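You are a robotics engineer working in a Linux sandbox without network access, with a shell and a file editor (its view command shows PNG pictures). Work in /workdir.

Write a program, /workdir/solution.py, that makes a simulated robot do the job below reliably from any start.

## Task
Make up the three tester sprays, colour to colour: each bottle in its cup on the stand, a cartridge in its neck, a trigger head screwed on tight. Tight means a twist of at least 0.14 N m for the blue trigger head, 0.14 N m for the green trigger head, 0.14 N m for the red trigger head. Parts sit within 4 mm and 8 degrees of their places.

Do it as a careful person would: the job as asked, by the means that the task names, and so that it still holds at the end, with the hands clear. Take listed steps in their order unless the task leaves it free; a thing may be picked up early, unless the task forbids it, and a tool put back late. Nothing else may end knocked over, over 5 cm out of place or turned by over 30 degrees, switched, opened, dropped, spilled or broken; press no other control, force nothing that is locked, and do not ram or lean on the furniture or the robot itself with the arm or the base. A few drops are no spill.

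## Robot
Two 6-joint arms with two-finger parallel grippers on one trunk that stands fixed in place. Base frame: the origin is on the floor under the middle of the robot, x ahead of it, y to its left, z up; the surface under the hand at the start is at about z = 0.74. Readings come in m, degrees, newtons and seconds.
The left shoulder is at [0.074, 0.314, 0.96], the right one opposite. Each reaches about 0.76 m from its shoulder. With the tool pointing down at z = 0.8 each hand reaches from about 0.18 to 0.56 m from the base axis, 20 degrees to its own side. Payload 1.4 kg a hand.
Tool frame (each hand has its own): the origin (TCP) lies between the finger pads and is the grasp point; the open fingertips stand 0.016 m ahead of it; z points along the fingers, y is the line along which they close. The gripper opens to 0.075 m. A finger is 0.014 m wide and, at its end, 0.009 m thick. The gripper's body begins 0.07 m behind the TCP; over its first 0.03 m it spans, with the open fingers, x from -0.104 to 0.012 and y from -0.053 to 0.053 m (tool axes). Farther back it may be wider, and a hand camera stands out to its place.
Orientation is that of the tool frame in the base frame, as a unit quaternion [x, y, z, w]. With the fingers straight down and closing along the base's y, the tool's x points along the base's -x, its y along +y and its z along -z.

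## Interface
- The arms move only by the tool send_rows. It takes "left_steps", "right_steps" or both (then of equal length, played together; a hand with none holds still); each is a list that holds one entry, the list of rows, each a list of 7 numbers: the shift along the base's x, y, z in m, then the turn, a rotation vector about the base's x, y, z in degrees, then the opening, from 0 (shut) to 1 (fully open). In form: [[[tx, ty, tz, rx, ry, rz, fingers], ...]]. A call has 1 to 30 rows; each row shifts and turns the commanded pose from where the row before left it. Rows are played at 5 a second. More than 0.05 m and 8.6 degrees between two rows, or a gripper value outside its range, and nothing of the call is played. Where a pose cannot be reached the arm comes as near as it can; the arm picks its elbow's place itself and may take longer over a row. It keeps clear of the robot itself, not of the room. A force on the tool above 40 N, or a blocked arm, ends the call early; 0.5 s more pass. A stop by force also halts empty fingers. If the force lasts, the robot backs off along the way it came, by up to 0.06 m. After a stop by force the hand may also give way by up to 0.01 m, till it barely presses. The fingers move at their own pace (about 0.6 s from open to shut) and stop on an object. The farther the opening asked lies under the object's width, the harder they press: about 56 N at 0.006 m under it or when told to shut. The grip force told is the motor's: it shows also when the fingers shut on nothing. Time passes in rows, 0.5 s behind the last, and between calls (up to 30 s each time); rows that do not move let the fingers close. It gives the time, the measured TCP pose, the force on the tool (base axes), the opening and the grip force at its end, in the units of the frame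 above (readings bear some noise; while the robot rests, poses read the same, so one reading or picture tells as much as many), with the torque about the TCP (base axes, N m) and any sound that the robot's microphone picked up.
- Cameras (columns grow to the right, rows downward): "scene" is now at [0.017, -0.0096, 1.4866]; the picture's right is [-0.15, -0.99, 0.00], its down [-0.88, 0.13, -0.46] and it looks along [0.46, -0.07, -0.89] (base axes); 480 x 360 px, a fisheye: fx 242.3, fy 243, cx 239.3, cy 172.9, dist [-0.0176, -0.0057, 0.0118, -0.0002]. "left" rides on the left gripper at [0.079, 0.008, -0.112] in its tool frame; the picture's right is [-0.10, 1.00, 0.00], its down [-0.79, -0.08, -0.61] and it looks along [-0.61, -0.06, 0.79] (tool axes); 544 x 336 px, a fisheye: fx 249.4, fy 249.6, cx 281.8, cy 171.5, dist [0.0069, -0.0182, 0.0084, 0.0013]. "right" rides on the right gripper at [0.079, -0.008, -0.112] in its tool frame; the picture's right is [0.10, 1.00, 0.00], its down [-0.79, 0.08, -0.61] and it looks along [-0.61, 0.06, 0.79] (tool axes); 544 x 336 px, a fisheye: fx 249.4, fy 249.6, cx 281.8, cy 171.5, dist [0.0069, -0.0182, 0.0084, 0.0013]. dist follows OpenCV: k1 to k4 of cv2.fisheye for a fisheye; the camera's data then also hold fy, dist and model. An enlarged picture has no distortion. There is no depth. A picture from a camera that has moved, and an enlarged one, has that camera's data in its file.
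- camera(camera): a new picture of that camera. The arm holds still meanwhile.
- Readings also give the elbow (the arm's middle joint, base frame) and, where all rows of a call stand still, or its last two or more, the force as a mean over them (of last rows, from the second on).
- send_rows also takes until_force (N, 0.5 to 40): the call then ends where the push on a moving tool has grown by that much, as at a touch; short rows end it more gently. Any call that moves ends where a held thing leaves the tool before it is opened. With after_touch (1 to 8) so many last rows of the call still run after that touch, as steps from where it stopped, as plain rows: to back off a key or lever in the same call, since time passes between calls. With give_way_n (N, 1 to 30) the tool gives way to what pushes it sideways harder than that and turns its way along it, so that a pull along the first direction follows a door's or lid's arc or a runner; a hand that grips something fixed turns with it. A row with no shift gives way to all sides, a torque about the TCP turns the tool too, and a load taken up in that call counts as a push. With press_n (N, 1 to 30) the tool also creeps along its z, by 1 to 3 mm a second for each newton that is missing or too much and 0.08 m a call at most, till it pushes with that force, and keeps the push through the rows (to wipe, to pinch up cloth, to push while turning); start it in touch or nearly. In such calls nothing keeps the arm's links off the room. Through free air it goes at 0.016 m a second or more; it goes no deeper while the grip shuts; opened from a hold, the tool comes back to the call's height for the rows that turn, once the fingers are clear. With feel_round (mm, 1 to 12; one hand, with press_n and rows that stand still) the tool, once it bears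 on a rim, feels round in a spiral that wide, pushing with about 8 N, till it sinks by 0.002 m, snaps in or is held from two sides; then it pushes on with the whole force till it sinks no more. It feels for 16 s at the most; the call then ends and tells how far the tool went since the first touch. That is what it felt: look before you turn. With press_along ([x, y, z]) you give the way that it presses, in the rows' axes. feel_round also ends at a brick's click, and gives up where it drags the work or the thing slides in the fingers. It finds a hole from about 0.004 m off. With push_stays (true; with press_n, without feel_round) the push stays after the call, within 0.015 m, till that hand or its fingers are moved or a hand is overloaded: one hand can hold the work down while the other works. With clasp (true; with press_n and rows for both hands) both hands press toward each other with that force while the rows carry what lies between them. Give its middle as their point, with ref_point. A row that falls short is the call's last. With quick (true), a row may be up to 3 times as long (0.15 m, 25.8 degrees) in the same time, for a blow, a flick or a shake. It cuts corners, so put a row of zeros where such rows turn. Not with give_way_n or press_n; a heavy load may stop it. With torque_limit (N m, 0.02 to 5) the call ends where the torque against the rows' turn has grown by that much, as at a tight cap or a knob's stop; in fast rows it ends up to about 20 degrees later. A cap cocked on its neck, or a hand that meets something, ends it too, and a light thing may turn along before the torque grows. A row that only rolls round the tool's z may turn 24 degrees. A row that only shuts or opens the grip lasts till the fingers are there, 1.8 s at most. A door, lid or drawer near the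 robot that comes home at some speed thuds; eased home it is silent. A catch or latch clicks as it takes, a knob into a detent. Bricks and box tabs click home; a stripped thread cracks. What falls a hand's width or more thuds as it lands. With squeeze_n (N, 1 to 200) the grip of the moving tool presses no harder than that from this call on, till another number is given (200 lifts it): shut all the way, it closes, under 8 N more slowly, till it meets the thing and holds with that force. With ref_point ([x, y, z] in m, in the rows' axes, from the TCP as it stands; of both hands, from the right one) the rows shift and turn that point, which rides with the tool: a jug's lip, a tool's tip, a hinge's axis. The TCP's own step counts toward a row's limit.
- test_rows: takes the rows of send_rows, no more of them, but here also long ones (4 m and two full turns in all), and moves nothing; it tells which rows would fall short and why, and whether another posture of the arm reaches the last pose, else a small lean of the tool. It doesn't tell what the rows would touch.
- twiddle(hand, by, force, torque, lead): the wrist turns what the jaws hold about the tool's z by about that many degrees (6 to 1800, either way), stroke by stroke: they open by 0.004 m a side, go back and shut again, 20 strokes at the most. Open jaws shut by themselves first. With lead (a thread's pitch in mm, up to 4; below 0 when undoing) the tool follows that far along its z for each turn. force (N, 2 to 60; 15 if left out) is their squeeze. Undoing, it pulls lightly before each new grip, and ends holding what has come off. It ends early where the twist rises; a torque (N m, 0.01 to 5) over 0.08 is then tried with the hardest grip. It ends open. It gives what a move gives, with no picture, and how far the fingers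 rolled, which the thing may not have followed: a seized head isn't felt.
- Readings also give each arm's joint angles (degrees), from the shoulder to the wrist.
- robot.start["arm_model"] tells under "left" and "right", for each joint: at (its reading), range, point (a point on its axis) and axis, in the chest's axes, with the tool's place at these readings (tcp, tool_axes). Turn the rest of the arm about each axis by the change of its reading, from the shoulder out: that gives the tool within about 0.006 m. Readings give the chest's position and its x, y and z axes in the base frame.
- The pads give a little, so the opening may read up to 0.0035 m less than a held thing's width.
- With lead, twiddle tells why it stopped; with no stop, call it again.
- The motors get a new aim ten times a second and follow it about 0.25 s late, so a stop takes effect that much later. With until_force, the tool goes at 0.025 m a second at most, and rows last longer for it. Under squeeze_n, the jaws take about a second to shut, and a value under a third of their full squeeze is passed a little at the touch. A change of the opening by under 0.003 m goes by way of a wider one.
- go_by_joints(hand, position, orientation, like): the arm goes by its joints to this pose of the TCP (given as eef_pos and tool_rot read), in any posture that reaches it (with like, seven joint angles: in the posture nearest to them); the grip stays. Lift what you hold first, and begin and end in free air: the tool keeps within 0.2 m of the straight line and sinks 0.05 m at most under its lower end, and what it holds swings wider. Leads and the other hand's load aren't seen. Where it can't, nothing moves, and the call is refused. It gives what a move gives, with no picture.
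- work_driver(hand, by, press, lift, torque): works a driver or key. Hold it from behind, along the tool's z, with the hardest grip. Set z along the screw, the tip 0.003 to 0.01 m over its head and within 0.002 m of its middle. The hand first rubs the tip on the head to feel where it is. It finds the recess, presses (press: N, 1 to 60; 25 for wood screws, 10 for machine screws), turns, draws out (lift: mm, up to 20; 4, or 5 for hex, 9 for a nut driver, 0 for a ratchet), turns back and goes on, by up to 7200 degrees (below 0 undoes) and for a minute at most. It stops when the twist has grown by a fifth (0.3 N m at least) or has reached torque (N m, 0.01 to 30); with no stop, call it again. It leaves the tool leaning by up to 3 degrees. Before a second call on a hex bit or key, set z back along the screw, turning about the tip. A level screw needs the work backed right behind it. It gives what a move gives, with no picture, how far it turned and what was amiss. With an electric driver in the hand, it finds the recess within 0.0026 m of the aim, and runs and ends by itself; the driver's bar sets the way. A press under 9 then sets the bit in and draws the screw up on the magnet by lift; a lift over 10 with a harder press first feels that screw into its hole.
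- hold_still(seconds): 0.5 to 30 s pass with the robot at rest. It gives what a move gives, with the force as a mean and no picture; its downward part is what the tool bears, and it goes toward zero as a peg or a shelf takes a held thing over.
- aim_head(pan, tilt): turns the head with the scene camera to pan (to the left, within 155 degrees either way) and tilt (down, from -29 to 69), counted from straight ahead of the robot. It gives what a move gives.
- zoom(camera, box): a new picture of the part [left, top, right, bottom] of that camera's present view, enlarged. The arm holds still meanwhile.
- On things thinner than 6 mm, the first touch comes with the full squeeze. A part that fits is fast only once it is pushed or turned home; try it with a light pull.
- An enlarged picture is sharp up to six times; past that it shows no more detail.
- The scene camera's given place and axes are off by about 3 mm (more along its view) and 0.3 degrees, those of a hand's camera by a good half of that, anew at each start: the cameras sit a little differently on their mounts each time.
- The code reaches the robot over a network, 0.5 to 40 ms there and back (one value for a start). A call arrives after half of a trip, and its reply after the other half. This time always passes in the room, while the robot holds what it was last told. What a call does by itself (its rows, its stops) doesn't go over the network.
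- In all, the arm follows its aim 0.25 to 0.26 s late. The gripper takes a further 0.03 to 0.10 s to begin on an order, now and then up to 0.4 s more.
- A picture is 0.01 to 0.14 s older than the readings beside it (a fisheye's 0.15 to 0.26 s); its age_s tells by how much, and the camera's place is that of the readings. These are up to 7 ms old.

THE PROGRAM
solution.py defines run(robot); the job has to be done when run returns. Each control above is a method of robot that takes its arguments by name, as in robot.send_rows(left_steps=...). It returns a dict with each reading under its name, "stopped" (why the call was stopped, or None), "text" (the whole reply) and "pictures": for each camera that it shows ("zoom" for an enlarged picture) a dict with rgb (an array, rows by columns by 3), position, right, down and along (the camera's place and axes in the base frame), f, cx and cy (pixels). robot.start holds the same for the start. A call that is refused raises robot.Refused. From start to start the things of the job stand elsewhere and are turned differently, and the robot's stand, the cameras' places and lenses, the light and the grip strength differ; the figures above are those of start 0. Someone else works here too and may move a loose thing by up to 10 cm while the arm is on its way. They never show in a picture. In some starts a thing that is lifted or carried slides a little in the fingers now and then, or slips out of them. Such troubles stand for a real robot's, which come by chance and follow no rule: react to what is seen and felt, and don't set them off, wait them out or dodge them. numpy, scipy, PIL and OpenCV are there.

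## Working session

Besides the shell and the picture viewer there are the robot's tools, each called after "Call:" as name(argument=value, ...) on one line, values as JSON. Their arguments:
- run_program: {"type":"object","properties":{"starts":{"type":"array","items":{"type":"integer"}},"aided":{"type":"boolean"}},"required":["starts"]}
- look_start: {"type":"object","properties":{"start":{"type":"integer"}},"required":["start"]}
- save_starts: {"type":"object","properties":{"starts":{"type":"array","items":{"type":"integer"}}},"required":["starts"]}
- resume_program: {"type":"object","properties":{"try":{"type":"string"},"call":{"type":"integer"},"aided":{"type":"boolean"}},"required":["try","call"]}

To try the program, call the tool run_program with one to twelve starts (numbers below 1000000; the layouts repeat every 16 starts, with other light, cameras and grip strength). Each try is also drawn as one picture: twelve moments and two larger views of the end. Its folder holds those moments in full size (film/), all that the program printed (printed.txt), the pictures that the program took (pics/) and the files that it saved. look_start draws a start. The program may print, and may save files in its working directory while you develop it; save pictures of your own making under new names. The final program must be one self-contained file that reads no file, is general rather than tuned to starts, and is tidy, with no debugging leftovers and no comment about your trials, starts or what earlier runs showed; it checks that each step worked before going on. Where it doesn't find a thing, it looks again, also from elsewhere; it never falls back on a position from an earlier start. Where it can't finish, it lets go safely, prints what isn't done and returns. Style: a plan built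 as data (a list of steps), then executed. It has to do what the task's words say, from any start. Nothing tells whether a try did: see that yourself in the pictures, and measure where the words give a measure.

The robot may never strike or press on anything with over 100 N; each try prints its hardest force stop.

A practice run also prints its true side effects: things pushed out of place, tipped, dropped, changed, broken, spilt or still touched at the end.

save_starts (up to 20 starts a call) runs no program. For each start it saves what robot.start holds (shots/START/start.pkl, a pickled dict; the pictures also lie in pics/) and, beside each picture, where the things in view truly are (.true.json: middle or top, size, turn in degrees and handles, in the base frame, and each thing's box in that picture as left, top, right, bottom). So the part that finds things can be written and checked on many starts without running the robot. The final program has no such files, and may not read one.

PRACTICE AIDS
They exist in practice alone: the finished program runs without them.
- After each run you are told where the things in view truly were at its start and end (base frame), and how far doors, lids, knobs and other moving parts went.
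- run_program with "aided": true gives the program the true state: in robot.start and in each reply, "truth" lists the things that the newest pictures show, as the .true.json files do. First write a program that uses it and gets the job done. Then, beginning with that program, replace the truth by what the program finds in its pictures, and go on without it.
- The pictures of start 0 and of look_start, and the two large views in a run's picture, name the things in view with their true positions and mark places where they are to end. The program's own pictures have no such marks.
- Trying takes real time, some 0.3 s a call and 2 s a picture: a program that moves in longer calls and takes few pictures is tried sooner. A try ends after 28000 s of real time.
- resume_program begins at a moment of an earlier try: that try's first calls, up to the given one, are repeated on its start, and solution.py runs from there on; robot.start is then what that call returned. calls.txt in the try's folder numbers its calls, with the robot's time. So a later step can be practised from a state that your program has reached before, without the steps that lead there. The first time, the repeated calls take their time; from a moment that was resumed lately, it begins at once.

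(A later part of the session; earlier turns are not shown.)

```bash
cd /workdir/src; cat d_vision.py
```

```text
# ---------------------------------------------------------------- fitting shapes to pictures

PIXEL_CENTRE = -0.35
LENS_RIM = 1.05
BLOOM = 0.9
FAINTEST_EDGE = 8.0
EDGE_REDUNDANCY = 8.0


def camera_pose(picture):
    axes = np.c_[picture['right'], picture['down'], picture['along']]
    return Pose(Rotation.from_matrix(axes).as_matrix(), picture['position'])


class View:
    """One picture. `eye` is a Body whose pose is the camera's (x right, y down, z along)."""

    def __init__(self, picture, eye, white=None):
        self.eye = eye
        self.f = np.array([picture['f'], picture.get('fy', picture['f'])])
        self.centre = np.array([picture['cx'], picture['cy']]) + PIXEL_CENTRE
        self.dist = picture.get('dist')
        rgb = picture['rgb'].astype(np.float32)
        self.size = np.array(rgb.shape[1::-1])
        self.white = self.counter_colour(rgb) if white is None else white
        self.rgb = rgb * (np.float32(RGB['counter']) / self.white)
        self.blurs = {}

    @staticmethod
    def counter_colour(rgb):
        """The colour of counter and wall, which fill most of any whole picture."""
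        pixels = rgb[::4, ::4].reshape(-1, 3)
        pixels = pixels[pixels.min(1) >= 0.55 * pixels.max(1)]
        light = pixels.sum(1)
        return np.maximum(np.median(pixels[light >= 0.7 * np.percentile(light, 75)], axis=0), 1)

    def pixels_of(self, seen):
        """Pixels of points given in the camera's frame."""
        r = np.maximum(np.hypot(seen[..., 0], seen[..., 1]), 1e-9)
        angle = np.arctan2(r, seen[..., 2])
        if self.dist is None:
            radius = np.tan(np.minimum(angle, 1.5))
        else:
            a2, k = np.minimum(angle, 1.4) ** 2, self.dist
            radius = angle * (1 + a2 * (k[0] + a2 * (k[1] + a2 * (k[2] + a2 * k[3]))))
        return self.centre + self.f * seen[..., :2] * (radius / r)[..., None]

    def project(self, points):
        return self.pixels_of(self.eye.pose.inv().apply(points))

    def inside(self, uv, margin=3):
        ok = np.all((uv > margin) & (uv < self.size - 1 - margin), axis=-1)
        if self.dist is not None:
            ok &= np.linalg.norm((uv - self.centre) / self.f, axis=-1) < LENS_RIM
        return ok

    def sample(self, uv, sigma):
        if sigma not in self.blurs:
            self.blurs[sigma] = cv2.GaussianBlur(self.rgb, (0, 0), sigma)
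        flat = uv.reshape(-1, uv.shape[-2], 2).astype(np.float32)
        colours = cv2.remap(self.blurs[sigma], flat[..., 0], flat[..., 1], cv2.INTER_LINEAR,
                            borderMode=cv2.BORDER_REPLICATE)
        return colours.reshape(*uv.shape[:-1], 3)

    def likeness(self, points, colour):
        """How much the picture has this colour (0 to 1) where it shows each point."""
        def tint(rgb):
            change = np.log((np.asarray(rgb) + 12.0) / (np.array(RGB['counter']) + 12.0))
            return change - 0.7 * change.mean(-1, keepdims=True)

        uv = self.project(points)
        seen, wanted = tint(self.sample(uv, 0.6)), tint(RGB[colour])
        hue = np.clip((unit(seen) @ unit(wanted) - 0.8) / 0.13, 0, 1)
        return hue * np.clip(2 * (seen @ wanted) / (wanted @ wanted) - 0.3, 0, 1) * self.inside(uv)


def cast(bodies, eye, rays):
    """Depth and colour of the first opaque solid on each ray, and depth of the first clear one."""
    depth, colour = np.full(len(rays), np.inf), np.full(len(rays), 'counter', object)
    veil = np.full(len(rays), np.inf)
    for body in bodies:
        pose = body.pose
        local_eye, local_rays = pose.inv().apply(eye), rays @ pose.R
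        for solid in body.solids:
            d = solid.depth(local_eye, local_rays)
            if solid.clear:
                veil = np.minimum(veil, d)
            else:
                colour[d < depth] = solid.colour
                depth = np.minimum(depth, d)
    return depth, colour, veil


class Trace:
    """Points along the visible outlines of bodies in one view, with the colour step expected at each."""

    def __init__(self, view, bodies, scene, spacing=5.0):
        self.view, self.bodies = view, bodies
        eye = view.eye.pose.p
        solids = [(index, solid) for index, body in enumerate(bodies) for solid in body.solids if solid.traced]
        marks = [self.outline_points(solid, bodies[index].pose, spacing) for index, solid in solids]
        source = np.repeat(np.arange(len(solids)), [len(mark) for mark in marks])
        marks = np.concatenate(marks)
        shown = view.inside(view.project(marks[:, 1]))
        source, (local, point, along, out) = source[shown], marks[shown].transpose(1, 0, 2)
        colour = np.array([solid.colour for _, solid in solids], object)[source]
        clear = np.array([solid.clear for _, solid in solids])[source]
        distance = np.linalg.norm(point - eye, axis=1)
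        nudge = out * np.clip(2.0 * distance / view.f[0], 0.4 * MM, 2 * MM)[:, None]
        depth_in, seen_in, veil_in = cast(scene, eye, unit(point - 0.5 * nudge - eye))
        depth_out, seen_out, veil_out = cast(scene, eye, unit(point + nudge - eye))
        near = distance - 4 * MM
        keep = (np.minimum(depth_out, veil_out) > near) & (seen_out != colour) & (seen_out != 'robot')
        keep &= np.where(clear, (depth_in > near) & (veil_out >= depth_out), (seen_in == colour) & (veil_in > near))
        self.owner = np.array([index for index, _ in solids])[source][keep]
        self.source = source[keep]  # DEV
        self.local, self.noise = local[keep], np.hypot(0.35, 0.25 * MM * view.f[0] / distance[keep])
        step = [np.subtract(RGB[a], RGB[b]) + SHEEN.get(a, 0) * np.array([[0], [0.5], [1]])
                for a, b in zip(colour[keep], seen_out[keep])]
        self.step = unit(np.reshape(step, (-1, 3, 3)))
        point, along, out = point[keep], along[keep], out[keep]
        uv = view.project(point)
        self.normal = unit(view.project(point + along * 1e-4) - uv)[:, ::-1] * [1, -1]
        self.normal *= np.sign(np.sum(self.normal * (view.project(point + out * 1e-4) - uv), 1))[:, None]
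        self.found, self.target = np.zeros(len(uv), bool), np.zeros(len(uv))

    def outline_points(self, solid, pose, spacing):
        """For each point: its place on the body and in the room, the way along the outline and out of it."""
        eye = pose.inv().apply(self.view.eye.pose.p)
        a, b = solid.corners[solid.outline(eye).T]
        gap = max(1.2 * MM, spacing * np.linalg.norm(solid.centre - eye) / self.view.f[0])
        length = np.linalg.norm(np.cross(b - a, unit(a - eye)), axis=1)
        marks = np.arange(gap / 2, length.sum(), gap)
        edge = np.minimum(np.searchsorted(np.cumsum(length), marks), len(length) - 1)
        share = (np.cumsum(length)[edge] - marks) / length[edge]
        local = a[edge] + (b - a)[edge] * share[:, None]
        along = unit(b - a)[edge]
        out = unit(np.cross(along, local - eye))
        out *= np.sign(np.sum(out * (local - solid.corners.mean(0)), 1))[:, None]
        return np.stack([local, pose.apply(local), along @ pose.R.T, out @ pose.R.T], 1)

    def points(self):
        points = np.zeros_like(self.local)
        for index, body in enumerate(self.bodies):
            points[self.owner == index] = body.pose.apply(self.local[self.owner == index])
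        return points

    def strength(self, uv, sigma):
        """How clearly the expected colour step shows at pixels uv[point, k]."""
        across = self.normal[:, None] * sigma
        change = self.view.sample(uv - across, sigma) - self.view.sample(uv + across, sigma)
        size = np.linalg.norm(change, axis=-1)
        likeness = (change @ self.step.transpose(0, 2, 1)).max(-1) / (size + 1e-6)
        return size * np.clip(2 * likeness - 0.4, 0, 1) * self.view.inside(uv, 2)

    def scores(self, steps, pivot, sigma):
        """How well the points would meet edges after each trial step (shift, and turn about `pivot`)."""
        points, to_camera, scores = self.points() - pivot, self.view.eye.pose.inv(), []
        for chunk in np.array_split(steps, 1 + len(steps) * len(points) // 200000):
            moved = (points @ rot(chunk[:, 3:]).transpose(0, 2, 1)).transpose(1, 0, 2) + pivot + chunk[:, :3]
            strength = self.strength(self.view.pixels_of(to_camera.apply(moved)), sigma)
            scores.append(np.mean(strength / (strength + 25), 0))
        return np.concatenate(scores)

    def match(self, reach):
        """Finds the nearest good edge across each point, within `reach` pixels."""
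        offsets = np.arange(-np.ceil(reach) - 1, np.ceil(reach) + 1.1, 0.5)
        uv = self.view.project(self.points())
        strength = self.strength(uv[:, None] + self.normal[:, None] * offsets[:, None], 0.8)
        left, middle, right = strength[:, :-2], strength[:, 1:-1], strength[:, 2:]
        merit = np.sqrt(middle) * np.exp(-(offsets[1:-1] / reach) ** 2)
        merit[(middle < left) | (middle < right) | (middle < FAINTEST_EDGE)] = 0
        rows, best = np.arange(len(uv)), merit.argmax(1)
        left, middle, right = left[rows, best], middle[rows, best], right[rows, best]
        self.found = merit[rows, best] > 0
        offset = self.found * (offsets[1:-1][best] + (left - right) / np.minimum(left - 2 * middle + right, -1e-6) / 4)
        sides = uv[:, None] + self.normal[:, None] * (offset[:, None] + [-2, 2])[..., None]
        inner, outer = self.view.sample(sides, 0.8).sum(-1).T
        self.target = np.sum(uv * self.normal, 1) + offset - BLOOM * (inner - outer) / (inner + outer + 1)

    def linearise(self):
        """Each point's miss in pixels, and how it changes with its body's motion at the base origin."""
        points = self.points()
        across = np.sum(self.view.project(points + 1e-5 * np.eye(4)[:, None, 1:]) * self.normal, -1)
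        slope = ((across[1:] - across[0]) / 1e-5).T
        return self.target - across[0], np.c_[slope, np.cross(points, slope)]

    def hits(self, bodies):
        """For each outline point of these bodies, whether it lies on an edge."""
        chosen = np.array([body in bodies for body in self.bodies])[self.owner]
        return (self.found & (np.abs(self.linearise()[0]) < 0.5 + 2 * self.noise))[chosen]


def agreement(traces, *bodies):
    """The share of the bodies' outlines that lies on edges; 0 where too little of them shows."""
    hits = np.concatenate([trace.hits(bodies) for trace in traces] + [[]])
    return hits.mean() if len(hits) >= 12 else 0.0


def search(belief, views, bodies, scene):
    """Coarsely aligns bodies that move together, by trying out poses that the belief allows."""
    traces = [trace for trace in (Trace(view, bodies, scene, 9.0) for view in views) if len(trace.local) >= 6]
    step = np.zeros(len(belief.cov))
    if not traces:
        return step
    pivot = traces[0].points().mean(0)
    twist, cov = belief.doubt(bodies[0], traces[0].view.eye, pivot)
    slope = traces[0].linearise()[1] @ lever(-pivot)
    pixels = np.sqrt(np.mean(np.sum(slope @ cov * slope, 1)))
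    if pixels < 2:
        return step
    root = np.linalg.cholesky(cov + 1e-14 * np.eye(6))
    random = np.random.default_rng(0)
    best, width = np.zeros((1, 6)), 1.3
    for count in (int(np.clip(30 * pixels ** 2, 600, 6000)), 1200, 800, 500):
        draws = np.r_[best, best[random.integers(len(best), size=count)] + width * random.normal(size=(count, 6))]
        sigma = float(np.clip(np.round(pixels * width / 4), 1, 4))
        scores = np.average([trace.scores(draws @ root.T, pivot, sigma) for trace in traces], 0,
                            [len(trace.local) for trace in traces])
        best = draws[np.argsort(0.002 * np.sum(draws ** 2, 1) - scores)[:max(3, count // 150)]]
        width /= 2.5
    step = belief.cov @ twist.T @ np.linalg.solve(root.T, best[0])
    belief.nudge(step)
    return step


def fit(belief, views, bodies, scene, searches, reaches=(6, 4, 3, 2)):
    """Updates the belief till the outlines of `bodies` agree with the pictures, after coarse (views, bodies) searches."""
    moved = sum(search(belief, *task, scene) for task in searches) + np.zeros(len(belief.cov))
    for reach in reaches:
        traces = [trace for trace in (Trace(view, bodies, scene) for view in views) if len(trace.local)]
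        for trace in traces:
            trace.match(reach * (trace.view.f[0] / 250) ** 0.5)
        for tolerance in (2 * reach, reach, reach / 2):
            twists = np.array([belief.twist(body) for body in bodies])
            normal, pull = np.zeros_like(belief.cov), np.zeros(len(belief.cov))
            for trace in traces:
                miss, slope = trace.linearise()
                jacobian = np.einsum('nk,nkj->nj', slope, (twists - belief.twist(trace.view.eye))[trace.owner])
                weight = trace.found / (1 + (miss / trace.noise / max(1.5, tolerance)) ** 2) ** 2
                weight /= trace.noise ** 2 * EDGE_REDUNDANCY
                normal += jacobian.T @ (jacobian * weight[:, None])
                pull += jacobian.T @ (miss * weight)
            gain = np.eye(len(pull)) + belief.cov @ normal
            step = np.linalg.solve(gain, belief.cov @ pull - moved)
            belief.nudge(step)
            moved += step
    cov = np.linalg.solve(gain, belief.cov)
    belief.cov = (cov + cov.T) / 2
    return traces


def find_fixture(view, name):
    """The likeliest poses of a fixture anywhere on the counter, by its colours and those of its parts."""
    cell, yaws = 0.008, np.arange(-180, 180, 6)
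    grid = np.stack(np.meshgrid(np.arange(0.1, 0.9, cell), np.arange(-0.8, 0.8, cell), COUNTER, indexing='ij'), -1)[:, :, 0]

    def support(points, colour):
        total = np.zeros((len(yaws), *grid.shape[:2]), np.float32)
        for point in points:
            seen = view.likeness(grid + UP * point[2], colour).astype(np.float32)
            for layer, (x, y, _) in zip(total, rot(np.outer(yaws * DEG, UP)) @ point / cell):
                layer += cv2.warpAffine(seen, np.float32([[1, 0, -y], [0, 1, -x]]), seen.shape[::-1])
        return np.log(total / len(points) + 0.25)

    scores = sum(support(solid.centre + (solid.corners[1::2] - solid.centre) * [0.8, 0.8, 1], solid.colour)
                 for solid in fixture_shape(name)[:2] if len(solid.corners) == 8)
    for kind, (fixture, slots) in SLOTS.items():
        if fixture == name:
            shapes = [[solid for solid in part_shape(kind, colour) if solid.traced] for colour in COLOURS]
            table = [[support([mm(*slot) + solid.centre for solid in shape], shape[0].colour) for shape in shapes]
                     for slot in slots]
            scores += np.max([sum(row[k] for row, k in zip(table, order)) for order in itertools.permutations(range(3))], 0)
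    poses = []
    for _ in range(3):
        k, i, j = np.unravel_index(scores.argmax(), scores.shape)
        poses.append(upright(grid[i, j], yaws[k]))
        scores[np.abs(wrap(yaws - yaws[k])) < 40, max(i - 4, 0):i + 5, max(j - 4, 0):j + 5] = -np.inf
    return poses
```

```bash
cd /workdir/src; cat e_arm.py
```

```text
# ---------------------------------------------------------------- the arms

JOINT_LAG = np.array([[-0.45, -1.5, -1.25, -1.2, -1.05, -0.85], [0.45, 1.1, 0.8, 1.2, 1.05, 0.85]])
JOINT_PLAY = np.array([0.3, 0.15, 0.15, 0.25, 0.3, 0.3])
JOINTS = np.arange(6)
FULL_GAP = 75.0


class Chain:
    """One arm's six joints on the chest, from the robot's own description. Angles are rows of six, in degrees."""

    def __init__(self, model):
        self.moving = [k for k, (low, high) in enumerate(model['range']) if high > low]
        self.at, self.limits = np.array(model['at'])[self.moving], np.array(model['range'])[self.moving].T
        self.points, self.axes = np.array(model['point'])[self.moving], unit(np.array(model['axis'])[self.moving])
        self.tool = Pose(Rotation.from_matrix(np.array(model['tool_axes']).T).as_matrix(), model['tcp'])

    def forward(self, angles):
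        """For each row of angles: the tool's axes and position, and a point and the axis of each joint."""
        turns = rot((self.axes * ((angles - self.at) * DEG)[..., None]).reshape(-1, 3)).reshape(-1, 6, 3, 3)
        R, p = np.tile(np.eye(3), (len(turns), 1, 1)), np.zeros((len(turns), 3))
        points, axes = np.zeros((2, len(turns), 6, 3))
        for k in JOINTS:
            points[:, k], axes[:, k] = R @ self.points[k] + p, R @ self.axes[k]
            R = R @ turns[:, k]
            p = points[:, k] - R @ self.points[k]
        return R @ self.tool.R, R @ self.tool.p + p, points, axes

    def pose(self, angles):
        R, p, _, _ = self.forward(angles)
        return Pose(R[0], p[0])

    def jacobian(self, angles):
        R, p, points, axes = self.forward(angles)
        return R, p, np.concatenate([np.cross(axes, p[:, None] - points), axes], 2).transpose(0, 2, 1) * DEG

    def sag(self, angles):
        """The torque of the arm's own weight at each joint, in N m."""
        R, p, points, axes = self.forward(angles)
        centres = [points[:, 1:3].mean(1), points[:, 2:4].mean(1), points[:, 4], p + R @ mm(-40, 0, -100)]
        torque = np.zeros((len(p), 6))
        for centre, mass, last in zip(centres, (1.4, 1.0, 0.8, 0.7), (2, 3, 4, 6)):
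            torque[:, :last] += np.sum(np.cross(centre[:, None] - points, -9.81 * mass * UP) * axes, 2)[:, :last]
        return torque.reshape(np.shape(angles))

    def inverse(self, goals, seed=None):
        """Joint angles for each tool pose, and whether they reach it."""
        goal_R, goal_p = np.array([goal.R for goal in goals]), np.array([goal.p for goal in goals])
        angles = np.tile([0.0, 15, 95, 35, 90, 0] if seed is None else seed, (len(goals), 1))
        weight = np.array([1, 1, 1, 0.15, 0.15, 0.15])
        for _ in range(40):
            R, p, jacobian = self.jacobian(angles)
            miss = np.c_[goal_p - p, rotvec(goal_R @ R.transpose(0, 2, 1))] * weight
            if np.abs(miss).max() < 1e-6:
                break
            jacobian = jacobian * weight[:, None]
            across = jacobian.transpose(0, 2, 1)
            step = np.linalg.solve(across @ jacobian + 1e-9 * np.eye(6), across @ miss[..., None])[..., 0]
            angles = angles + step / np.maximum(1, np.abs(step).max(1, keepdims=True) / 15)
            angles = np.clip(angles, self.limits[0] - [0, 0, 0, 30, 0, 30], self.limits[1] + [0, 0, 0, 30, 0, 30])
        return angles, np.abs(miss).max(1) < 1e-4

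    def room(self, angles):
        """How many degrees the joints are from their limits and the elbow from being straight or folded."""
        low, high = self.limits.copy()
        low[1], low[2], high[2], low[4], high[4] = -42, 22, 165, 12, 168
        return np.minimum(angles - low, high - angles).min(-1)


class Arm(Body):
    """An arm as a Body: its pose is where the tool truly is.

    The true joint angles differ from the read ones by an offset, by sagging and by passing play;
    the read ones trail the commanded ones by the lag of friction.
    """

    def __init__(self, robot, side, belief):
        self.robot, self.side, self.belief = robot, side, belief
        self.chain = Chain(robot.start['arm_model'][side])
        self.chest = Pose(p=np.round(robot.start['chest position'], 3))
        foot = belief.add(Body(side + ' foot', local=self.chest), spread(12, 0.3))
        super().__init__(side, anchor=foot)
        belief.add(self, np.r_[np.full(6, 2.5), [0.01, 0.15, 0.15, 0.6, 0.6, 0.6], JOINT_PLAY])
        self.errors = np.zeros((3, 6))
        self.take_reading(robot.start)
        self.aim, self.sent, self.turning = self.angles, self.angles, self.angles
        self.way, self.lag, self.opening = np.ones(6), JOINT_LAG.copy(), self.gap
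        picture = robot.start['pictures'][side]
        self.mount = (self.chest @ self.chain.tool).inv() @ camera_pose(picture)
        self.eye = belief.add(Body(side, local=self.mount, anchor=self), spread(1.5, 0.2))
        self.shoulder, self.held = self.chest.apply(self.chain.points[0]), None

    def twist(self):
        _, p, jacobian = self.chain.jacobian(self.true_angles(self.angles))
        foot = self.anchor.pose
        twist = lever(-foot.apply(p[0])) @ block_diag(foot.R, foot.R) @ jacobian[0]
        return np.c_[twist, twist * self.chain.sag(self.angles), twist]

    @property
    def state(self):
        return self.errors

    @state.setter
    def state(self, errors):
        self.errors = errors
        self.local = self.chain.pose(self.true_angles(self.angles))

    def nudge(self, step):
        self.state = self.errors + step.reshape(3, 6)

    def true_angles(self, angles):
        return angles + self.errors[0] + self.errors[1] * self.chain.sag(angles) + self.errors[2]

    def read_angles(self, poses):
        """The angles to be read when the tool is truly at each pose, and the room that they leave."""
        to_foot = self.anchor.pose.inv()
        true, reached = self.chain.inverse([to_foot @ pose for pose in poses])
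        angles = 2 * true - self.true_angles(true)
        angles += true - self.true_angles(angles)
        return angles, np.where(reached, self.chain.room(angles), -90.0)

    @property
    def aimed(self):
        """Where the tool was last sent."""
        return self.anchor.pose @ self.chain.pose(self.true_angles(self.aim))

    def take_reading(self, reply):
        self.reply = reply
        angles = np.array(reply[self.side + '_joint angles'])[self.chain.moving]
        _, p, jacobian = self.chain.jacobian(angles)
        miss = reply[self.side + '_eef_pos'] - self.chest.p - p[0]
        self.angles = angles + np.linalg.lstsq(jacobian[0, :3], miss, rcond=None)[0]
        self.gap = reply[self.side + '_finger_gap'] / MM
        self.solids, self.state = hand_shape(self.gap), self.errors

    def take_picture_reading(self, picture):
        tool = self.chest.inv() @ camera_pose(picture) @ self.mount.inv()
        self.angles = self.chain.inverse([tool], self.angles)[0][0]
        self.state = self.errors

    def rows_for(self, path):
        """Rows that lead the joints through these angles, each commanded ahead by its lag."""
        rows = []
        for angles in path:
            self.way = np.where((angles - self.turning) * self.way < -0.12, -self.way, self.way)
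            self.turning = self.way * np.maximum(self.turning * self.way, angles * self.way)
            command = np.clip(angles + self.lag[(self.way > 0) * 1, JOINTS], *(self.chain.limits + [[0.3], [-0.3]]))
            poses = [self.chain.pose(self.sent)]
            poses += poses[0].line_to(self.chain.pose(command), 45, 8)
            rows += [b.minus(a) / np.repeat([1, DEG], 3) for a, b in zip(poses, poses[1:])]
            self.aim, self.sent = angles, command
        return rows

    def send(self, rows):
        rows = [[*map(float, row), float(np.clip(self.opening / FULL_GAP, 0, 1))] for row in rows]
        for first in range(0, len(rows), 30):
            reply = self.robot.send_rows(**{self.side + '_steps': [rows[first:first + 30]]})
            self.take_reading(reply)
            if reply['stopped']:
                self.aim, self.sent, self.turning = self.angles, self.angles, self.angles
                raise Trouble(f"the {self.side} arm stopped: {reply['stopped']}")

    def plan(self, poses):
        keep = np.exp(-np.abs(self.read_angles(poses[-1:])[0][0] - self.aim) / 25)
        self.belief.fade(self.slots[12:], keep, JOINT_PLAY)
        self.state = self.errors * [np.ones(6), np.ones(6), keep]
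        path, room = self.read_angles(poses)
        if room.min() < min(0, self.chain.room(self.aim) - 1):
            raise Trouble(f'the {self.side} arm cannot reach {poses[room.argmin()].p.round(3)}')
        return path

    def follow(self, poses, rest=1):
        self.send(self.rows_for(self.plan(poses)) + [np.zeros(6)] * rest)

    def line(self, *goals, stride=25):
        """Goes straight through these poses."""
        starts = (self.aimed,) + goals
        self.follow([pose for a, b in zip(starts, goals) for pose in a.line_to(b, stride)])

    def home_in(self, goal, point=None, within=0.6):
        """Comes to rest with a point of the tool exactly where a near pose has it, ready to go on downward.

        A run-up takes up each joint's friction and play; from then on the joints only creep onward.
        """
        point = goal.inv().apply(goal.p if point is None else point)
        angles = self.plan([goal])[0]
        change = self.read_angles([goal.raised(-10)])[0][0] - angles
        way = np.where(np.abs(change) > 0.3, np.sign(change), self.way)
        if np.any(way != self.way) or ((self.angles - angles) * way).max() > 0.6:
            run_up = change + way * np.maximum(1.0 - np.abs(change), 0)
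            self.send(self.rows_for([angles - run_up * share for share in (1, 1, 0.6, 0.3, 0.1)]) + [np.zeros(6)])
        for _ in range(6):
            miss = lever(self.pose.R @ point) @ goal.minus(self.pose)
            note('     creep', miss / spread(1, 1))  # DEV
            if np.linalg.norm(miss * [1, 1, 0.3, 0.015, 0.015, 0.015]) < within * MM:
                break
            scale = spread((0.25, 0.25, 0.8), 0.5)
            effect = lever(self.pose.apply(point)) @ self.twist()[:, :6] * self.way / scale[:, None]
            step = nnls(np.r_[effect, np.eye(6)], np.r_[miss / scale, np.zeros(6)])[0]
            self.accept()
            self.send(self.rows_for([self.angles + 0.9 * step * self.way]) + [np.zeros(6)])
        self.accept()

    def accept(self):
        """Takes the present rest as the aim, and its lags as those of friction."""
        side = (self.way > 0) * 1
        usual = JOINT_LAG[side, JOINTS]
        self.lag[side, JOINTS] = np.clip(self.sent - self.angles, usual - 1.5, usual + 1.5)
        self.aim = self.turning = self.angles

    def grip(self, opening):
        """Moves the fingers to this gap in mm and tells the gap that they reach."""
        self.opening = opening
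        self.send([np.zeros(6)])
        return self.gap

    def clearance(self, poses, obstacles, opening=None, balls=None):
        """For each tool pose, how far the hand (or these balls in its frame) keeps from the obstacles, in mm."""
        balls = hand_balls(self.opening if opening is None else opening) if balls is None else balls
        centres = np.array([pose.apply(balls[:, :3]) for pose in poses])
        distance = centres[..., 2] - COUNTER
        for body in obstacles:
            local = body.pose.inv().apply(centres)
            for solid in body.solids:
                distance = np.minimum(distance, solid.distance(local))
        return (distance - balls[:, 3]).min(1) / MM
```

```bash
cd /workdir/src; cat f_cell.py g_job.py
```

```text
# ---------------------------------------------------------------- the workplace

FIXTURES = ('stand', 'board', 'rack')
LOOSENESS = {  # how far a part may lie off its place on a fixture
    'cup': spread(0.05, 0.02),
    'bottle': spread((0.7, 0.7, 0.1), (0.3, 0.3, 1.5)),
    'cartridge': spread((0.7, 0.7, 0.1), (1, 1, 0.01)),
    'head': spread((0.7, 0.7, 0.1), (0.7, 0.7, 6)),
}
GOOD_MATCH = 0.55


class Workplace:
    """The arms, the cameras and the things of the job, as far as they are known."""

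    def __init__(self, robot):
        self.robot, self.belief = robot, Belief()
        self.arms = {side: Arm(robot, side, self.belief) for side in ('left', 'right')}
        self.overhead = self.belief.add(Body('scene'), np.zeros(6))
        self.fixtures = {name: self.belief.add(Body(name, fixture_shape(name)), np.zeros(6)) for name in FIXTURES}
        self.parts = {(kind, colour): self.belief.add(Body(f'{colour} {kind}', part_shape(kind, colour)), np.zeros(6))
                      for kind in SLOTS for colour in COLOURS}
        self.found, self.lenses = [], {}

    @property
    def things(self):
        """The things whose place is known."""
        roots = self.found + list(self.arms.values())
        return [body for body in [*self.fixtures.values(), *self.parts.values()] if any(map(body.rides_on, roots))]

    def riders(self, anchor):
        return [body for body in self.things if body.rides_on(anchor)]

    def other(self, arm):
        return self.arms['right' if arm.side == 'left' else 'left']

    def shoot(self, eye, around=None, radius=None):
        """A whole picture from a camera, or an enlarged one of what lies within `radius` mm of a point."""
        if around is None:
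            picture = self.robot.camera(camera=eye.name)['pictures'][eye.name]
            view = self.lenses[eye.name] = View(picture, eye)
        else:
            lens = self.lenses[eye.name]
            half = np.clip(lens.f[0] * radius * MM / np.linalg.norm(around - eye.pose.p), 36, 150)
            centre = np.clip(lens.project(around), half, lens.size - half)
            frame = [int(round(edge)) for edge in (*(centre - half), *(centre + half))]
            picture = self.robot.zoom(camera=eye.name, box=frame)['pictures']['zoom']
            view = View(picture, eye, lens.white)
        if eye is not self.overhead:
            eye.anchor.take_picture_reading(picture)
        return view

    def look(self, views, unsure=(), bodies=None):
        """Fits all things to these views. The `unsure` ones, and what rides on them, are searched for."""
        scene = self.things + list(self.arms.values())
        moving = list(unsure) + list(self.arms.values())
        steady = [body for body in self.things if not any(map(body.rides_on, moving))]
        searches = [([view], steady) for view in views if steady] + [(views, self.riders(body)) for body in unsure]
        for arm in self.arms.values():
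            self.belief.fade(arm.slots[12:], np.full(6, 0.98), JOINT_PLAY)
        traces = fit(self.belief, views, bodies or self.things, scene, searches)
        note_look(self, views, traces)  # DEV
        return traces

    def turn_head(self, pan, tilt):
        self.robot.aim_head(pan=pan, tilt=tilt)
        picture = self.robot.camera(camera='scene')['pictures']['scene']
        self.belief.put(self.overhead, None, camera_pose(picture), spread(3, 0.35))
        self.lenses['scene'] = View(picture, self.overhead)
        return self.lenses['scene']

    def stock(self, fixture, view):
        """Puts parts on a fixture's places, in the order of colours that the picture shows."""
        for kind, (name, slots) in SLOTS.items():
            if name == fixture.name:
                places = [Pose(p=mm(*slot)) for slot in slots]

                def likeness(place, colour):
                    solids = [solid for solid in self.parts[kind, colour].solids if solid.traced]
                    points = np.concatenate([(solid.corners + solid.centre) / 2 for solid in solids])
                    return view.likeness((fixture.pose @ place).apply(points)[None], solids[0].colour).mean()

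                order = max(itertools.permutations(COLOURS), key=lambda order: sum(map(likeness, places, order)))
                for place, colour in zip(places, order):
                    self.belief.put(self.parts[kind, colour], fixture, place, LOOSENESS[kind])

    def locate(self, fixture, view):
        """Looks all over the counter for a fixture, and tells whether it was found."""
        fresh = fixture not in self.found
        before, best, close = self.belief.save(), (0.0, None), None
        self.found += [fixture] * fresh
        for guess in find_fixture(view, fixture.name):
            self.belief.restore(before)
            self.belief.put(fixture, None, guess, spread((8, 8, 0.1), (0.02, 0.02, 3)))
            if fresh:
                self.stock(fixture, view)
            if close is None or np.linalg.norm(guess.p - close[0]) > 40 * MM:
                close = guess.p, self.shoot(self.overhead, guess.p + mm(z=50), 190)
            traces = self.look([close[1], view], [fixture], self.riders(fixture))
            match = min(agreement(traces, fixture), agreement(traces, *self.riders(fixture)[1:] or [fixture]))
            if match > best[0]:
                best = match, self.belief.save()
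            if match > 0.75:
                break
        self.belief.restore(best[1] if best[0] > GOOD_MATCH else before)
        if fresh and best[0] <= GOOD_MATCH:
            self.found.remove(fixture)
        return best[0] > GOOD_MATCH


# ---------------------------------------------------------------- carrying parts

GRIPS = {  # lowest point of the fingertips on the part, width there, opening to take it, lift out of its holder
    'bottle': dict(low=118.5, width=26.4, opening=52, lift=72),
    'cartridge': dict(low=43.0, width=24.6, opening=50, lift=60),
    'head': dict(low=5.0, width=36.0, opening=62, lift=112),
}
HOVER = 7.0


def station(arm, x, y, heading, tilt):
    """A pose in free air, given for the left arm and mirrored for the right."""
    side = 1 if arm.side == 'left' else -1
    return Pose(tool_axes(side * heading, tilt), [x, side * y, COUNTER + 0.29])


def aside(arm):
    return station(arm, 0.25, 0.46, 15, 25)


def watch_post(arm, target):
    """Where an idle hand looks at the other's work through its open fingers."""
    post = station(arm, 0.30, 0.29, 0, 0)
    return Pose(tool_axes(bearing(target - post.p), 40), post.p)


def grasp(part_pose, low, heading, tilt):
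    """The tool pose whose fingertips' lowest corner lies on a part's axis, `low` mm up."""
    axes = tool_axes(heading, tilt)
    return Pose(axes, part_pose.apply(mm(z=low)) - axes @ mm(7, 0, 16))


def heading_of(tool):
    return bearing(np.cross(tool.R[:, 1], UP))


def ease(arm, options, obstacles, opening):
    """For each list of poses, how freely the arm takes them: its least room in degrees or clearance in mm."""
    poses = [pose for option in options for pose in option]
    room = np.minimum(arm.read_angles(poses)[1], arm.clearance(poses, obstacles, opening))
    return room.reshape(len(options), -1).min(1)


def travel(cell, arm, goal, exempt=()):
    """Goes to `goal` by the shortest way that keeps the hand, and what it holds, clear of other things."""
    obstacles = [body for body in cell.things if not body.rides_on(arm) and body not in exempt] + [cell.other(arm)]
    start, balls = arm.aimed, hand_balls(arm.opening)
    if arm.held:
        corners = np.concatenate([solid.corners[::5] for solid in arm.held.solids])
        balls = np.r_[balls, np.c_[arm.held.local.apply(corners), np.zeros(len(corners))]]
    top = max(start.p[2], goal.p[2])
    routes = [[]]
    for height in (top, top + 0.03, top + 0.06, top + 0.1):
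        ends = [Pose(pose.R, [*pose.p[:2], height]) for pose in (start, goal)]
        middle = ends[0].moved(ends[1].minus(ends[0]) / 2)
        routes += [ends, [ends[0], middle.moved(mm(x=-80)), ends[1]]]
    best = None
    for route in routes:
        poses = [start] + [pose for a, b in zip([start] + route, route + [goal]) for pose in a.line_to(b, 12)]
        clearance, room = arm.clearance(poses, obstacles, balls=balls), arm.read_angles(poses)[1]
        from_ends = [np.linalg.norm([pose.p - end.p for pose in poses], axis=1) / MM for end in (start, goal)]
        wanted = np.minimum(np.minimum(clearance[0] + from_ends[0] / 4, clearance[-1] + from_ends[1] / 4), 18)
        margin = min((clearance - wanted).min(), 5 * (room.min() - min(3, room[0], room[-1])))
        if best is None or margin > best[0] + 1:
            best = margin, route
        if margin > -1:
            break
    if best[0] < -12:
        raise Trouble(f'the {arm.side} arm finds no free way to {goal.p.round(3)}')
    arm.line(*best[1], goal)


def survey(cell):
    for arm in cell.arms.values():
        start = arm.pose
        up = Pose(start.R, [*start.p[:2], max(start.p[2], min(start.p[2] + 0.04, aside(arm).p[2]))])
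        arm.line(up, Pose(aside(arm).R, [min(start.p[0], 0.45), start.p[1], aside(arm).p[2]]), aside(arm))
    view = cell.turn_head(0, 56)
    for fixture in cell.fixtures.values():
        if not cell.locate(fixture, view):
            raise Trouble(f'the {fixture.name} is not to be seen')
        note(fixture.name, fixture.pose.p / MM, fixture.pose.yaw, vs_truth(fixture))  # DEV
    for arm in cell.arms.values():
        for pose in (station(arm, 0.30, 0.33, 0, 15), watch_post(arm, cell.fixtures['stand'].pose.p)):
            arm.line(pose)
            predicted = arm.pose  # DEV
            cell.look([cell.shoot(arm.eye)])
            note('moved by', arm.pose.minus(predicted) / spread(1, 1))  # DEV


def seat_of(cell, kind, colour):
    """What a part goes into, its pose there, and how far (mm) it sinks from its first touch."""
    if kind == 'bottle':
        return cell.parts['cup', colour], Pose(), CUP_RIM
    if kind == 'cartridge':
        return cell.parts['bottle', colour], Pose(p=mm(z=BOTTLE_TOP - FLANGE)), FLANGE
    return cell.parts['bottle', colour], Pose(p=mm(z=BOTTLE_TOP - 5)), TUBE + CARTRIDGE_TOP - FLANGE + 5


def choose_grip(cell, arm, kind, colour):
    """The tilt, and the headings for taking and for placing, that leave the arm the most room."""
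    part, grip = cell.parts[kind, colour], GRIPS[kind]
    holder, local, depth = seat_of(cell, kind, colour)
    seat = holder.pose @ local
    others = [body for body in cell.things if body not in (part, part.anchor)]
    turn = wrap(seat.yaw - part.pose.yaw, 180) if kind == 'bottle' else 0
    headings, best = np.arange(-70, 71, 10), None
    for tilt in (25, 32, 39, 46, 53, 60):
        takes = [[grasp(part.pose.raised(z), grip['low'], heading, tilt) for z in (0, grip['lift'])]
                 for heading in headings]
        places = [[grasp(seat.raised(z), grip['low'], heading + turn, tilt) for z in (0, depth + HOVER + 12)]
                  for heading in headings]
        take, place = (np.minimum(ease(arm, options, bodies, grip['opening']), 18) - 0.03 * np.abs(headings - straight)
                       for options, bodies, straight in (
                           (takes, others, bearing(part.pose.p - arm.shoulder)),
                           (places, [body for body in others if body is not holder], bearing(seat.p - arm.shoulder))))
        pairs = np.minimum.outer(take, place) + 0.1 * np.add.outer(take, place) - 0.08 * tilt
        if kind == 'bottle':
            pairs[~np.eye(len(headings), dtype=bool)] = -np.inf
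        i, j = np.unravel_index(pairs.argmax(), pairs.shape)
        if best is None or pairs[i, j] > best[0]:
            best = pairs[i, j], tilt, headings[i], headings[j] + turn
    note('grip', kind, colour, best)  # DEV
    return best[1:]


def take(cell, arm, kind, colour, heading, tilt):
    part, grip = cell.parts[kind, colour], GRIPS[kind]
    above = max(solid.corners[:, 2].max() for solid in part.solids) / MM + 15 - grip['low']
    arm.opening = grip['opening']
    travel(cell, arm, grasp(part.pose, grip['low'], heading, tilt).raised(above + 12))
    for _ in range(2):
        arm.home_in(grasp(part.pose, grip['low'], heading, tilt).raised(above), within=1.0)
        predicted = arm.pose.inv() @ part.pose  # DEV
        traces = cell.look([cell.shoot(arm.eye)])
        note('part moved by', (arm.pose.inv() @ part.pose).minus(predicted) / spread(1, 1), vs_truth(part))  # DEV
        if agreement(traces, part) < GOOD_MATCH - 0.15:
            raise Trouble(f'the {part.name} is not where it was')
        if np.linalg.norm(grasp(part.pose, grip['low'], heading, tilt).raised(above).p - arm.pose.p) < 2 * MM:
            break
    arm.line(grasp(part.pose, grip['low'], heading, tilt), stride=10)
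    note('at grip', arm.pose.minus(arm.aimed) / spread(1, 1))  # DEV
    gap = arm.grip(0)
    note('gap', gap, arm.pose.minus(arm.aimed) / spread(1, 1), arm.reply[arm.side + '_grasp_force'])  # DEV
    if abs(gap - grip['width'] + 1.5) > 4:
        raise Trouble(f'the {part.name} is not in the fingers')
    local = arm.pose.inv() @ part.pose
    local = Pose(rot([np.arcsin(local.R[1, 2]) * np.sign(local.R[2, 2]), 0, 0]) @ local.R, local.p * [1, 0, 1])
    cell.belief.put(part, arm, local, spread((1.5, 0.4, 1.5), (1, 2, 1)), np.zeros(3))
    arm.held = part
    arm.line(arm.aimed.raised(grip['lift']), stride=12)
    note('gap', arm.gap)  # DEV


def line_up(cell, arm, kind, colour, heading):
    """Brings the held part exactly over its seat, watched by both hands' cameras; tells how to get its seated pose."""
    part, watcher = arm.held, cell.other(arm)
    holder, local, depth = seat_of(cell, kind, colour)
    tip = mm(z=-TUBE * (kind == 'head'))
    yaw = part.pose.yaw + heading - heading_of(arm.pose)

    def seated():
        seat = holder.pose @ local
        return upright(seat.p, yaw + wrap(seat.yaw - yaw, 180) * (kind == 'bottle'))

    travel(cell, watcher, watch_post(watcher, holder.pose.p))
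    travel(cell, arm, seated().raised(depth + HOVER + 12) @ part.local.inv())
    for _ in range(5):
        goal = seated().raised(depth + HOVER)
        arm.home_in(goal @ part.local.inv(), goal.apply(tip))
        predicted = part.local  # DEV
        views = [cell.shoot(arm.eye), cell.shoot(watcher.eye, (part.pose.apply(tip) + arm.pose.p) / 2 - mm(z=15), 115)]
        traces = cell.look(views, [part])
        miss = part.pose.apply(tip) - seated().raised(depth + HOVER).apply(tip)
        doubt = cell.belief.doubt(part, holder, part.pose.apply(tip))[1]  # DEV
        note('miss', miss / MM, 'sd', np.sqrt(np.diag(doubt)) / spread(1, 1), 'slid', part.local.minus(predicted) / spread(1, 1), vs_truth(part))  # DEV
        if agreement(traces, part) < GOOD_MATCH - 0.15:
            raise Trouble(f'the {part.name} is not in the fingers as it was taken')
        if np.linalg.norm(miss[:2]) < 0.9 * MM and part.pose.lean < 1.5:
            break
    return seated()


def sink(arm, seated, height):
    """Lowers the held part to `height` mm over its seated pose and tells how far short (mm) it stays."""
    goal = seated.raised(height) @ arm.held.local.inv()
    arm.line(arm.aimed.raised((goal.p - arm.aimed.p)[2] / MM), stride=6)
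    note('sink', height, arm.pose.minus(goal) / spread(1, 1), arm.reply[arm.side + '_force'])  # DEV
    return (arm.pose.p - goal.p)[2] / MM


def place(cell, arm, kind, colour, heading):
    part = arm.held
    holder, local, depth = seat_of(cell, kind, colour)
    seated = line_up(cell, arm, kind, colour, heading)
    if sink(arm, seated, depth - 10) > 5:
        raise Trouble(f'the {part.name} does not go into the {holder.name}')
    sink(arm, seated, -1)
    arm.grip(GRIPS[kind]['opening'])
    arm.held = None
    cell.belief.put(part, holder, Pose(rot_z(seated.yaw - holder.pose.yaw), local.p),
                    spread((0.7, 0.7, 3), (1, 1, 2)))
    arm.line(arm.aimed.raised(45), stride=12)
    watcher = cell.other(arm)
    cell.look([cell.shoot(arm.eye), cell.shoot(watcher.eye, holder.pose.apply(mm(z=80)), 115)], [part])
    note('placed', part.local.minus(local) / spread(1, 1), vs_truth(part))  # DEV


def transfer(cell, side, kind, colour):
    arm = cell.arms[side]
    tilt, taking, placing = choose_grip(cell, arm, kind, colour)
    take(cell, arm, kind, colour, taking, tilt)
    place(cell, arm, kind, colour, placing)
```

```bash
cd /workdir/src; cat devkit.py lib.py x_1.py x_3.py t_head.py; ls ../runs/009_start4 ../runs/007_start4 | head -120
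```

```text
import os, pickle, time, sys
np.set_printoptions(precision=2, suppress=True, linewidth=220)
DEV = {'n': 0, 'truth': {}, 'save': True, 'dir': '.', 't0': time.time()}
TRUE_NAMES = {'stand': 'tester stand', 'rack': 'sprayer board'}
MID = {'bottle': 68, 'cartridge': 26.5, 'stand': 20.4, 'rack': 56}
def overlay(view, traces, scale=1):
    im = cv2.resize(np.clip(view.rgb, 0, 255).astype(np.uint8), None, fx=scale, fy=scale, interpolation=cv2.INTER_CUBIC)
    for t in traces:
        if t.view is view:
            for (u, v), o in zip((view.project(t.points()) + .5) * scale - .5, t.hits(t.bodies)):
                cv2.circle(im, (int(u * 8), int(v * 8)), 7, (0, 255, 255) if o else (255, 0, 255), -1, cv2.LINE_AA, 3)
    return np.ascontiguousarray(im if view.eye.name == 'scene' else im[::-1, ::-1])
def true_of(body):
    w = body.name.split()
    name = TRUE_NAMES.get(body.name) or {'bottle': '%s tester bottle', 'cartridge': '%s cartridge', 'head': '%s trigger head'}.get(w[-1], '%s') % w[0]
    return DEV['truth'].get(name)
def vs_truth(body):
    t = true_of(body); k = body.name.split()[-1]
    if t is None: return ''
    c = body.pose.apply(mm(11.4, 0, -15.5) if k == 'head' else mm(z=MID[k]))
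    return '%s dyaw %.0f lean %.1f/%d' % (((c - t['centre']) / MM).round(1), wrap(body.pose.yaw + 90 * (k == 'head') - t['yaw']), body.pose.lean, t['tilt'])
def short(b): return ''.join(w[0] if len(b.name.split()) > 1 and i == 0 else w[:3] for i, w in enumerate(b.name.split()))
def note_look(cell, views, traces):
    DEV['n'] += 1
    ag = ' '.join('%s:%d' % (short(b), 100 * a) for b in cell.things for a in [agreement(traces, b)] if 0 < a < 0.7 or b.anchor in cell.arms.values())
    print('  look %d %s [%s] %.0fs' % (DEV['n'], '+'.join(v.eye.name + ('' if v.dist is not None else 'Z') for v in views), ag, time.time() - DEV['t0']))
    if DEV['save']:
        ims = [overlay(v, traces) for v in views]; h = max(i.shape[0] for i in ims)
        cv2.imwrite(DEV['dir'] + '/look%03d.jpg' % DEV['n'], np.hstack([np.pad(i, ((0, h - i.shape[0]), (0, 0), (0, 0))) for i in ims])[..., ::-1], [1, 92])
def note(*a): print('   ', *a)
class Recorder:
    def __init__(self, robot):
        self.robot, self.start, self.Refused, self.log = robot, robot.start, robot.Refused, []
    def __getattr__(self, name):
        def call(**kw):
            t0 = time.time(); r = getattr(self.robot, name)(**kw); DEV[name] = DEV.get(name, 0) + time.time() - t0
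            self.log.append((name, kw, r))
            digest(r)
            return r
        return call
    def dump(self):
        pickle.dump((self.start, self.log), open('log.pkl', 'wb'))
        print('real time %d' % (time.time() - DEV['t0']), {k: int(DEV[k]) for k in ('send_rows', 'camera', 'zoom') if k in DEV}, 'cpu %d' % time.process_time())
def digest(r):
    t = r.get('truth') or []
    for x in (t['things'] if isinstance(t, dict) else t): DEV['truth'][x['name']] = x
    for l in r.get('text', '').split('\n'):
        if l and 'pictures' in r and not r['pictures'] and not l.startswith(('clock', 'left_', 'right_', 'chest', 'head', 'left joints', 'right joints')): print('   !', l[:200])
class Replay:
    class Refused(Exception): pass
    def __init__(self, run):
        self.start, self.log = pickle.load(open('/workdir/runs/%s/log.pkl' % run, 'rb')); self.i = 0
    def __getattr__(self, name):
        def call(**kw):
            j = self.i
            while self.log[j][0] != name: j += 1
            if name == 'send_rows' and j > self.i: return self.last
            self.i = j + 1; r = self.log[j][2]; digest(r)
            if name == 'send_rows': self.last = r
            return r
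        return call
def freeze(cell, name):
    robot = cell.robot
    for o in [cell, *cell.arms.values()]: o.robot = None
    ids = {}
    def enc(o):
        if isinstance(o, (Body, Pose, Belief, View, Chain, Workplace)):
            if id(o) in ids: return ('@ref', ids[id(o)])
            ids[id(o)] = len(ids)
            return ('@obj', ids[id(o)], type(o).__name__, {k: enc(v) for k, v in vars(o).items() if k not in ('solids', 'blurs')})
        if isinstance(o, dict): return {k: enc(v) for k, v in o.items()}
        if isinstance(o, list): return [enc(v) for v in o]
        return o
    pickle.dump(enc(cell), open(name, 'wb'))
    for o in [cell, *cell.arms.values()]: o.robot = robot
    print('frozen', name, 'at call', len(robot.log))
def thaw(robot, name):
    objs = {}
    def dec(o):
        if isinstance(o, tuple) and o and isinstance(o[0], str) and o[0] == '@ref': return objs[o[1]]
        if isinstance(o, tuple) and o and isinstance(o[0], str) and o[0] == '@obj':
            x = objs[o[1]] = object.__new__(globals()[o[2]])
            for k, v in o[3].items(): x.__dict__[k] = dec(v)
            if o[2] == 'View': x.blurs = {}
            if o[2] == 'Body': x.solids = ()
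            return x
        if isinstance(o, dict): return {k: dec(v) for k, v in o.items()}
        if isinstance(o, list): return [dec(v) for v in o]
        return o
    cell = dec(pickle.load(open(name, 'rb')))
    for o in [cell, *cell.arms.values()]: o.robot = robot
    for n, b in cell.fixtures.items(): b.solids = fixture_shape(n)
    for k, b in cell.parts.items(): b.solids = part_shape(*k)
    for a in cell.arms.values(): a.solids = hand_shape(a.gap)
    return cell
import glob
for _f in sorted(glob.glob('/workdir/src/[a-z]_*.py')):
    if not _f.split('/')[-1].startswith(('x_','t_')): exec(compile(open(_f).read(), _f, 'exec'))
exec(compile(open('/workdir/src/devkit.py').read(), 'devkit', 'exec'))
def run(robot):
    robot = Recorder(robot)
    try:
        cell = Workplace(robot)
        survey(cell)
        for kind in ('bottle', 'cartridge'):
            for colour in ('red', 'green', 'blue'):
                print(kind, colour)
                transfer(cell, 'left', kind, colour)
        travel(cell, cell.arms['left'], watch_post(cell.arms['left']))
        cell.look([cell.shoot(cell.arms['left'].eye)])
        freeze(cell, 'cell.pkl')
    except Trouble as t:
        print('TROUBLE', t)
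    finally:
        robot.dump()
def tr(name):
    t = DEV['truth'].get(name); return t and (t['centre'], t['yaw'], t['tilt'])
def run(robot):
    robot = Recorder(robot)
    try:
        cell = thaw(robot, '/workdir/runs/007_start4/cell.pkl')
        arm = cell.arms['right']; part = cell.parts['head', 'green']
        take(cell, arm, 'head', 'green', 85, 42)
        seated = line_up(cell, arm, 'head', 'green', 45)
        axis = seated.p
        def show(tag):
            r = arm.reply
            print(tag, 'hd %.1f' % heading_of(arm.pose), 'z %.1f' % (part.pose.p[2] / MM), arm.pose.minus(arm.aimed)[:3] / MM, 'F', r['right_force'], 'T', r['right_ft_torque'], 'gap %.1f' % arm.gap, tr('green trigger head'), tr('green tester bottle'), tr('tester stand'))
        for h in (100, 80, 50, 25): sink(arm, seated, h); show(h)
        arm.line(arm.aimed.turned(55, axis)); show('ccw')
        freeze(cell, 'cell.pkl')
        for h in (15, 10, 6, 3, 0, -3): sink(arm, seated, h); show(h)
        cell.look([cell.shoot(arm.eye), cell.shoot(cell.arms['left'].eye, axis, 70)], [part])
        for k in range(8):
            arm.follow([arm.aimed.turned(-3.75 * (i + 1), axis) for i in range(4)]); show('cw')
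        cell.look([cell.shoot(arm.eye), cell.shoot(cell.arms['left'].eye, axis, 70)], [part])
        arm.grip(60); show('open')
    except Trouble as t:
        print('TROUBLE', t)
    finally:
        robot.dump()
exec(open('/workdir/src/lib.py').read())
cell=thaw(None,'../runs/007_start4/cell.pkl');a=cell.arms['right']
for c in COLOURS:
    part=cell.parts['head',c];print(c,part.pose.p,part.pose.yaw)
    for h in (75,85,-85):
        print(' take',h,np.array([a.read_angles([grasp(part.pose,5,h,t)])[1][0] for t in (15,25,35,45,55,65)]).round())
    b=cell.parts['bottle',c].pose
    print(' radial',bearing(b.p-a.shoulder),np.linalg.norm((b.p-a.shoulder)[:2]))
    for z in (131,255):
      for t in (15,25,35,45,55,65):
        print('  z',z,'t',t,np.array([a.read_angles([grasp(b.raised(z),5,h,t) for h in range(-60,141,20)])[1]]).round())
../runs/007_start4:
calls.txt
cell.pkl
film
film.png
log.pkl
look001.jpg
look002.jpg
look003.jpg
look004.jpg
look005.jpg
look006.jpg
look007.jpg
look008.jpg
look009.jpg
look010.jpg
look011.jpg
look012.jpg
look013.jpg
look014.jpg
look015.jpg
look016.jpg
look017.jpg
look018.jpg
look019.jpg
look020.jpg
look021.jpg
look022.jpg
look023.jpg
look024.jpg
look025.jpg
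look026.jpg
look027.jpg
look028.jpg
look029.jpg
look030.jpg
look031.jpg
look032.jpg
look033.jpg
look034.jpg
look035.jpg
look036.jpg
look037.jpg
look038.jpg
look039.jpg
look040.jpg
look041.jpg
look042.jpg
look043.jpg
look044.jpg
look045.jpg
look046.jpg
look047.jpg
look048.jpg
pics
printed.txt
solution.py

../runs/009_start4:
calls.txt
cell.pkl
film
film.png
log.pkl
look001.jpg
look002.jpg
look003.jpg
look004.jpg
look005.jpg
look006.jpg
pics
printed.txt
solution.py
```

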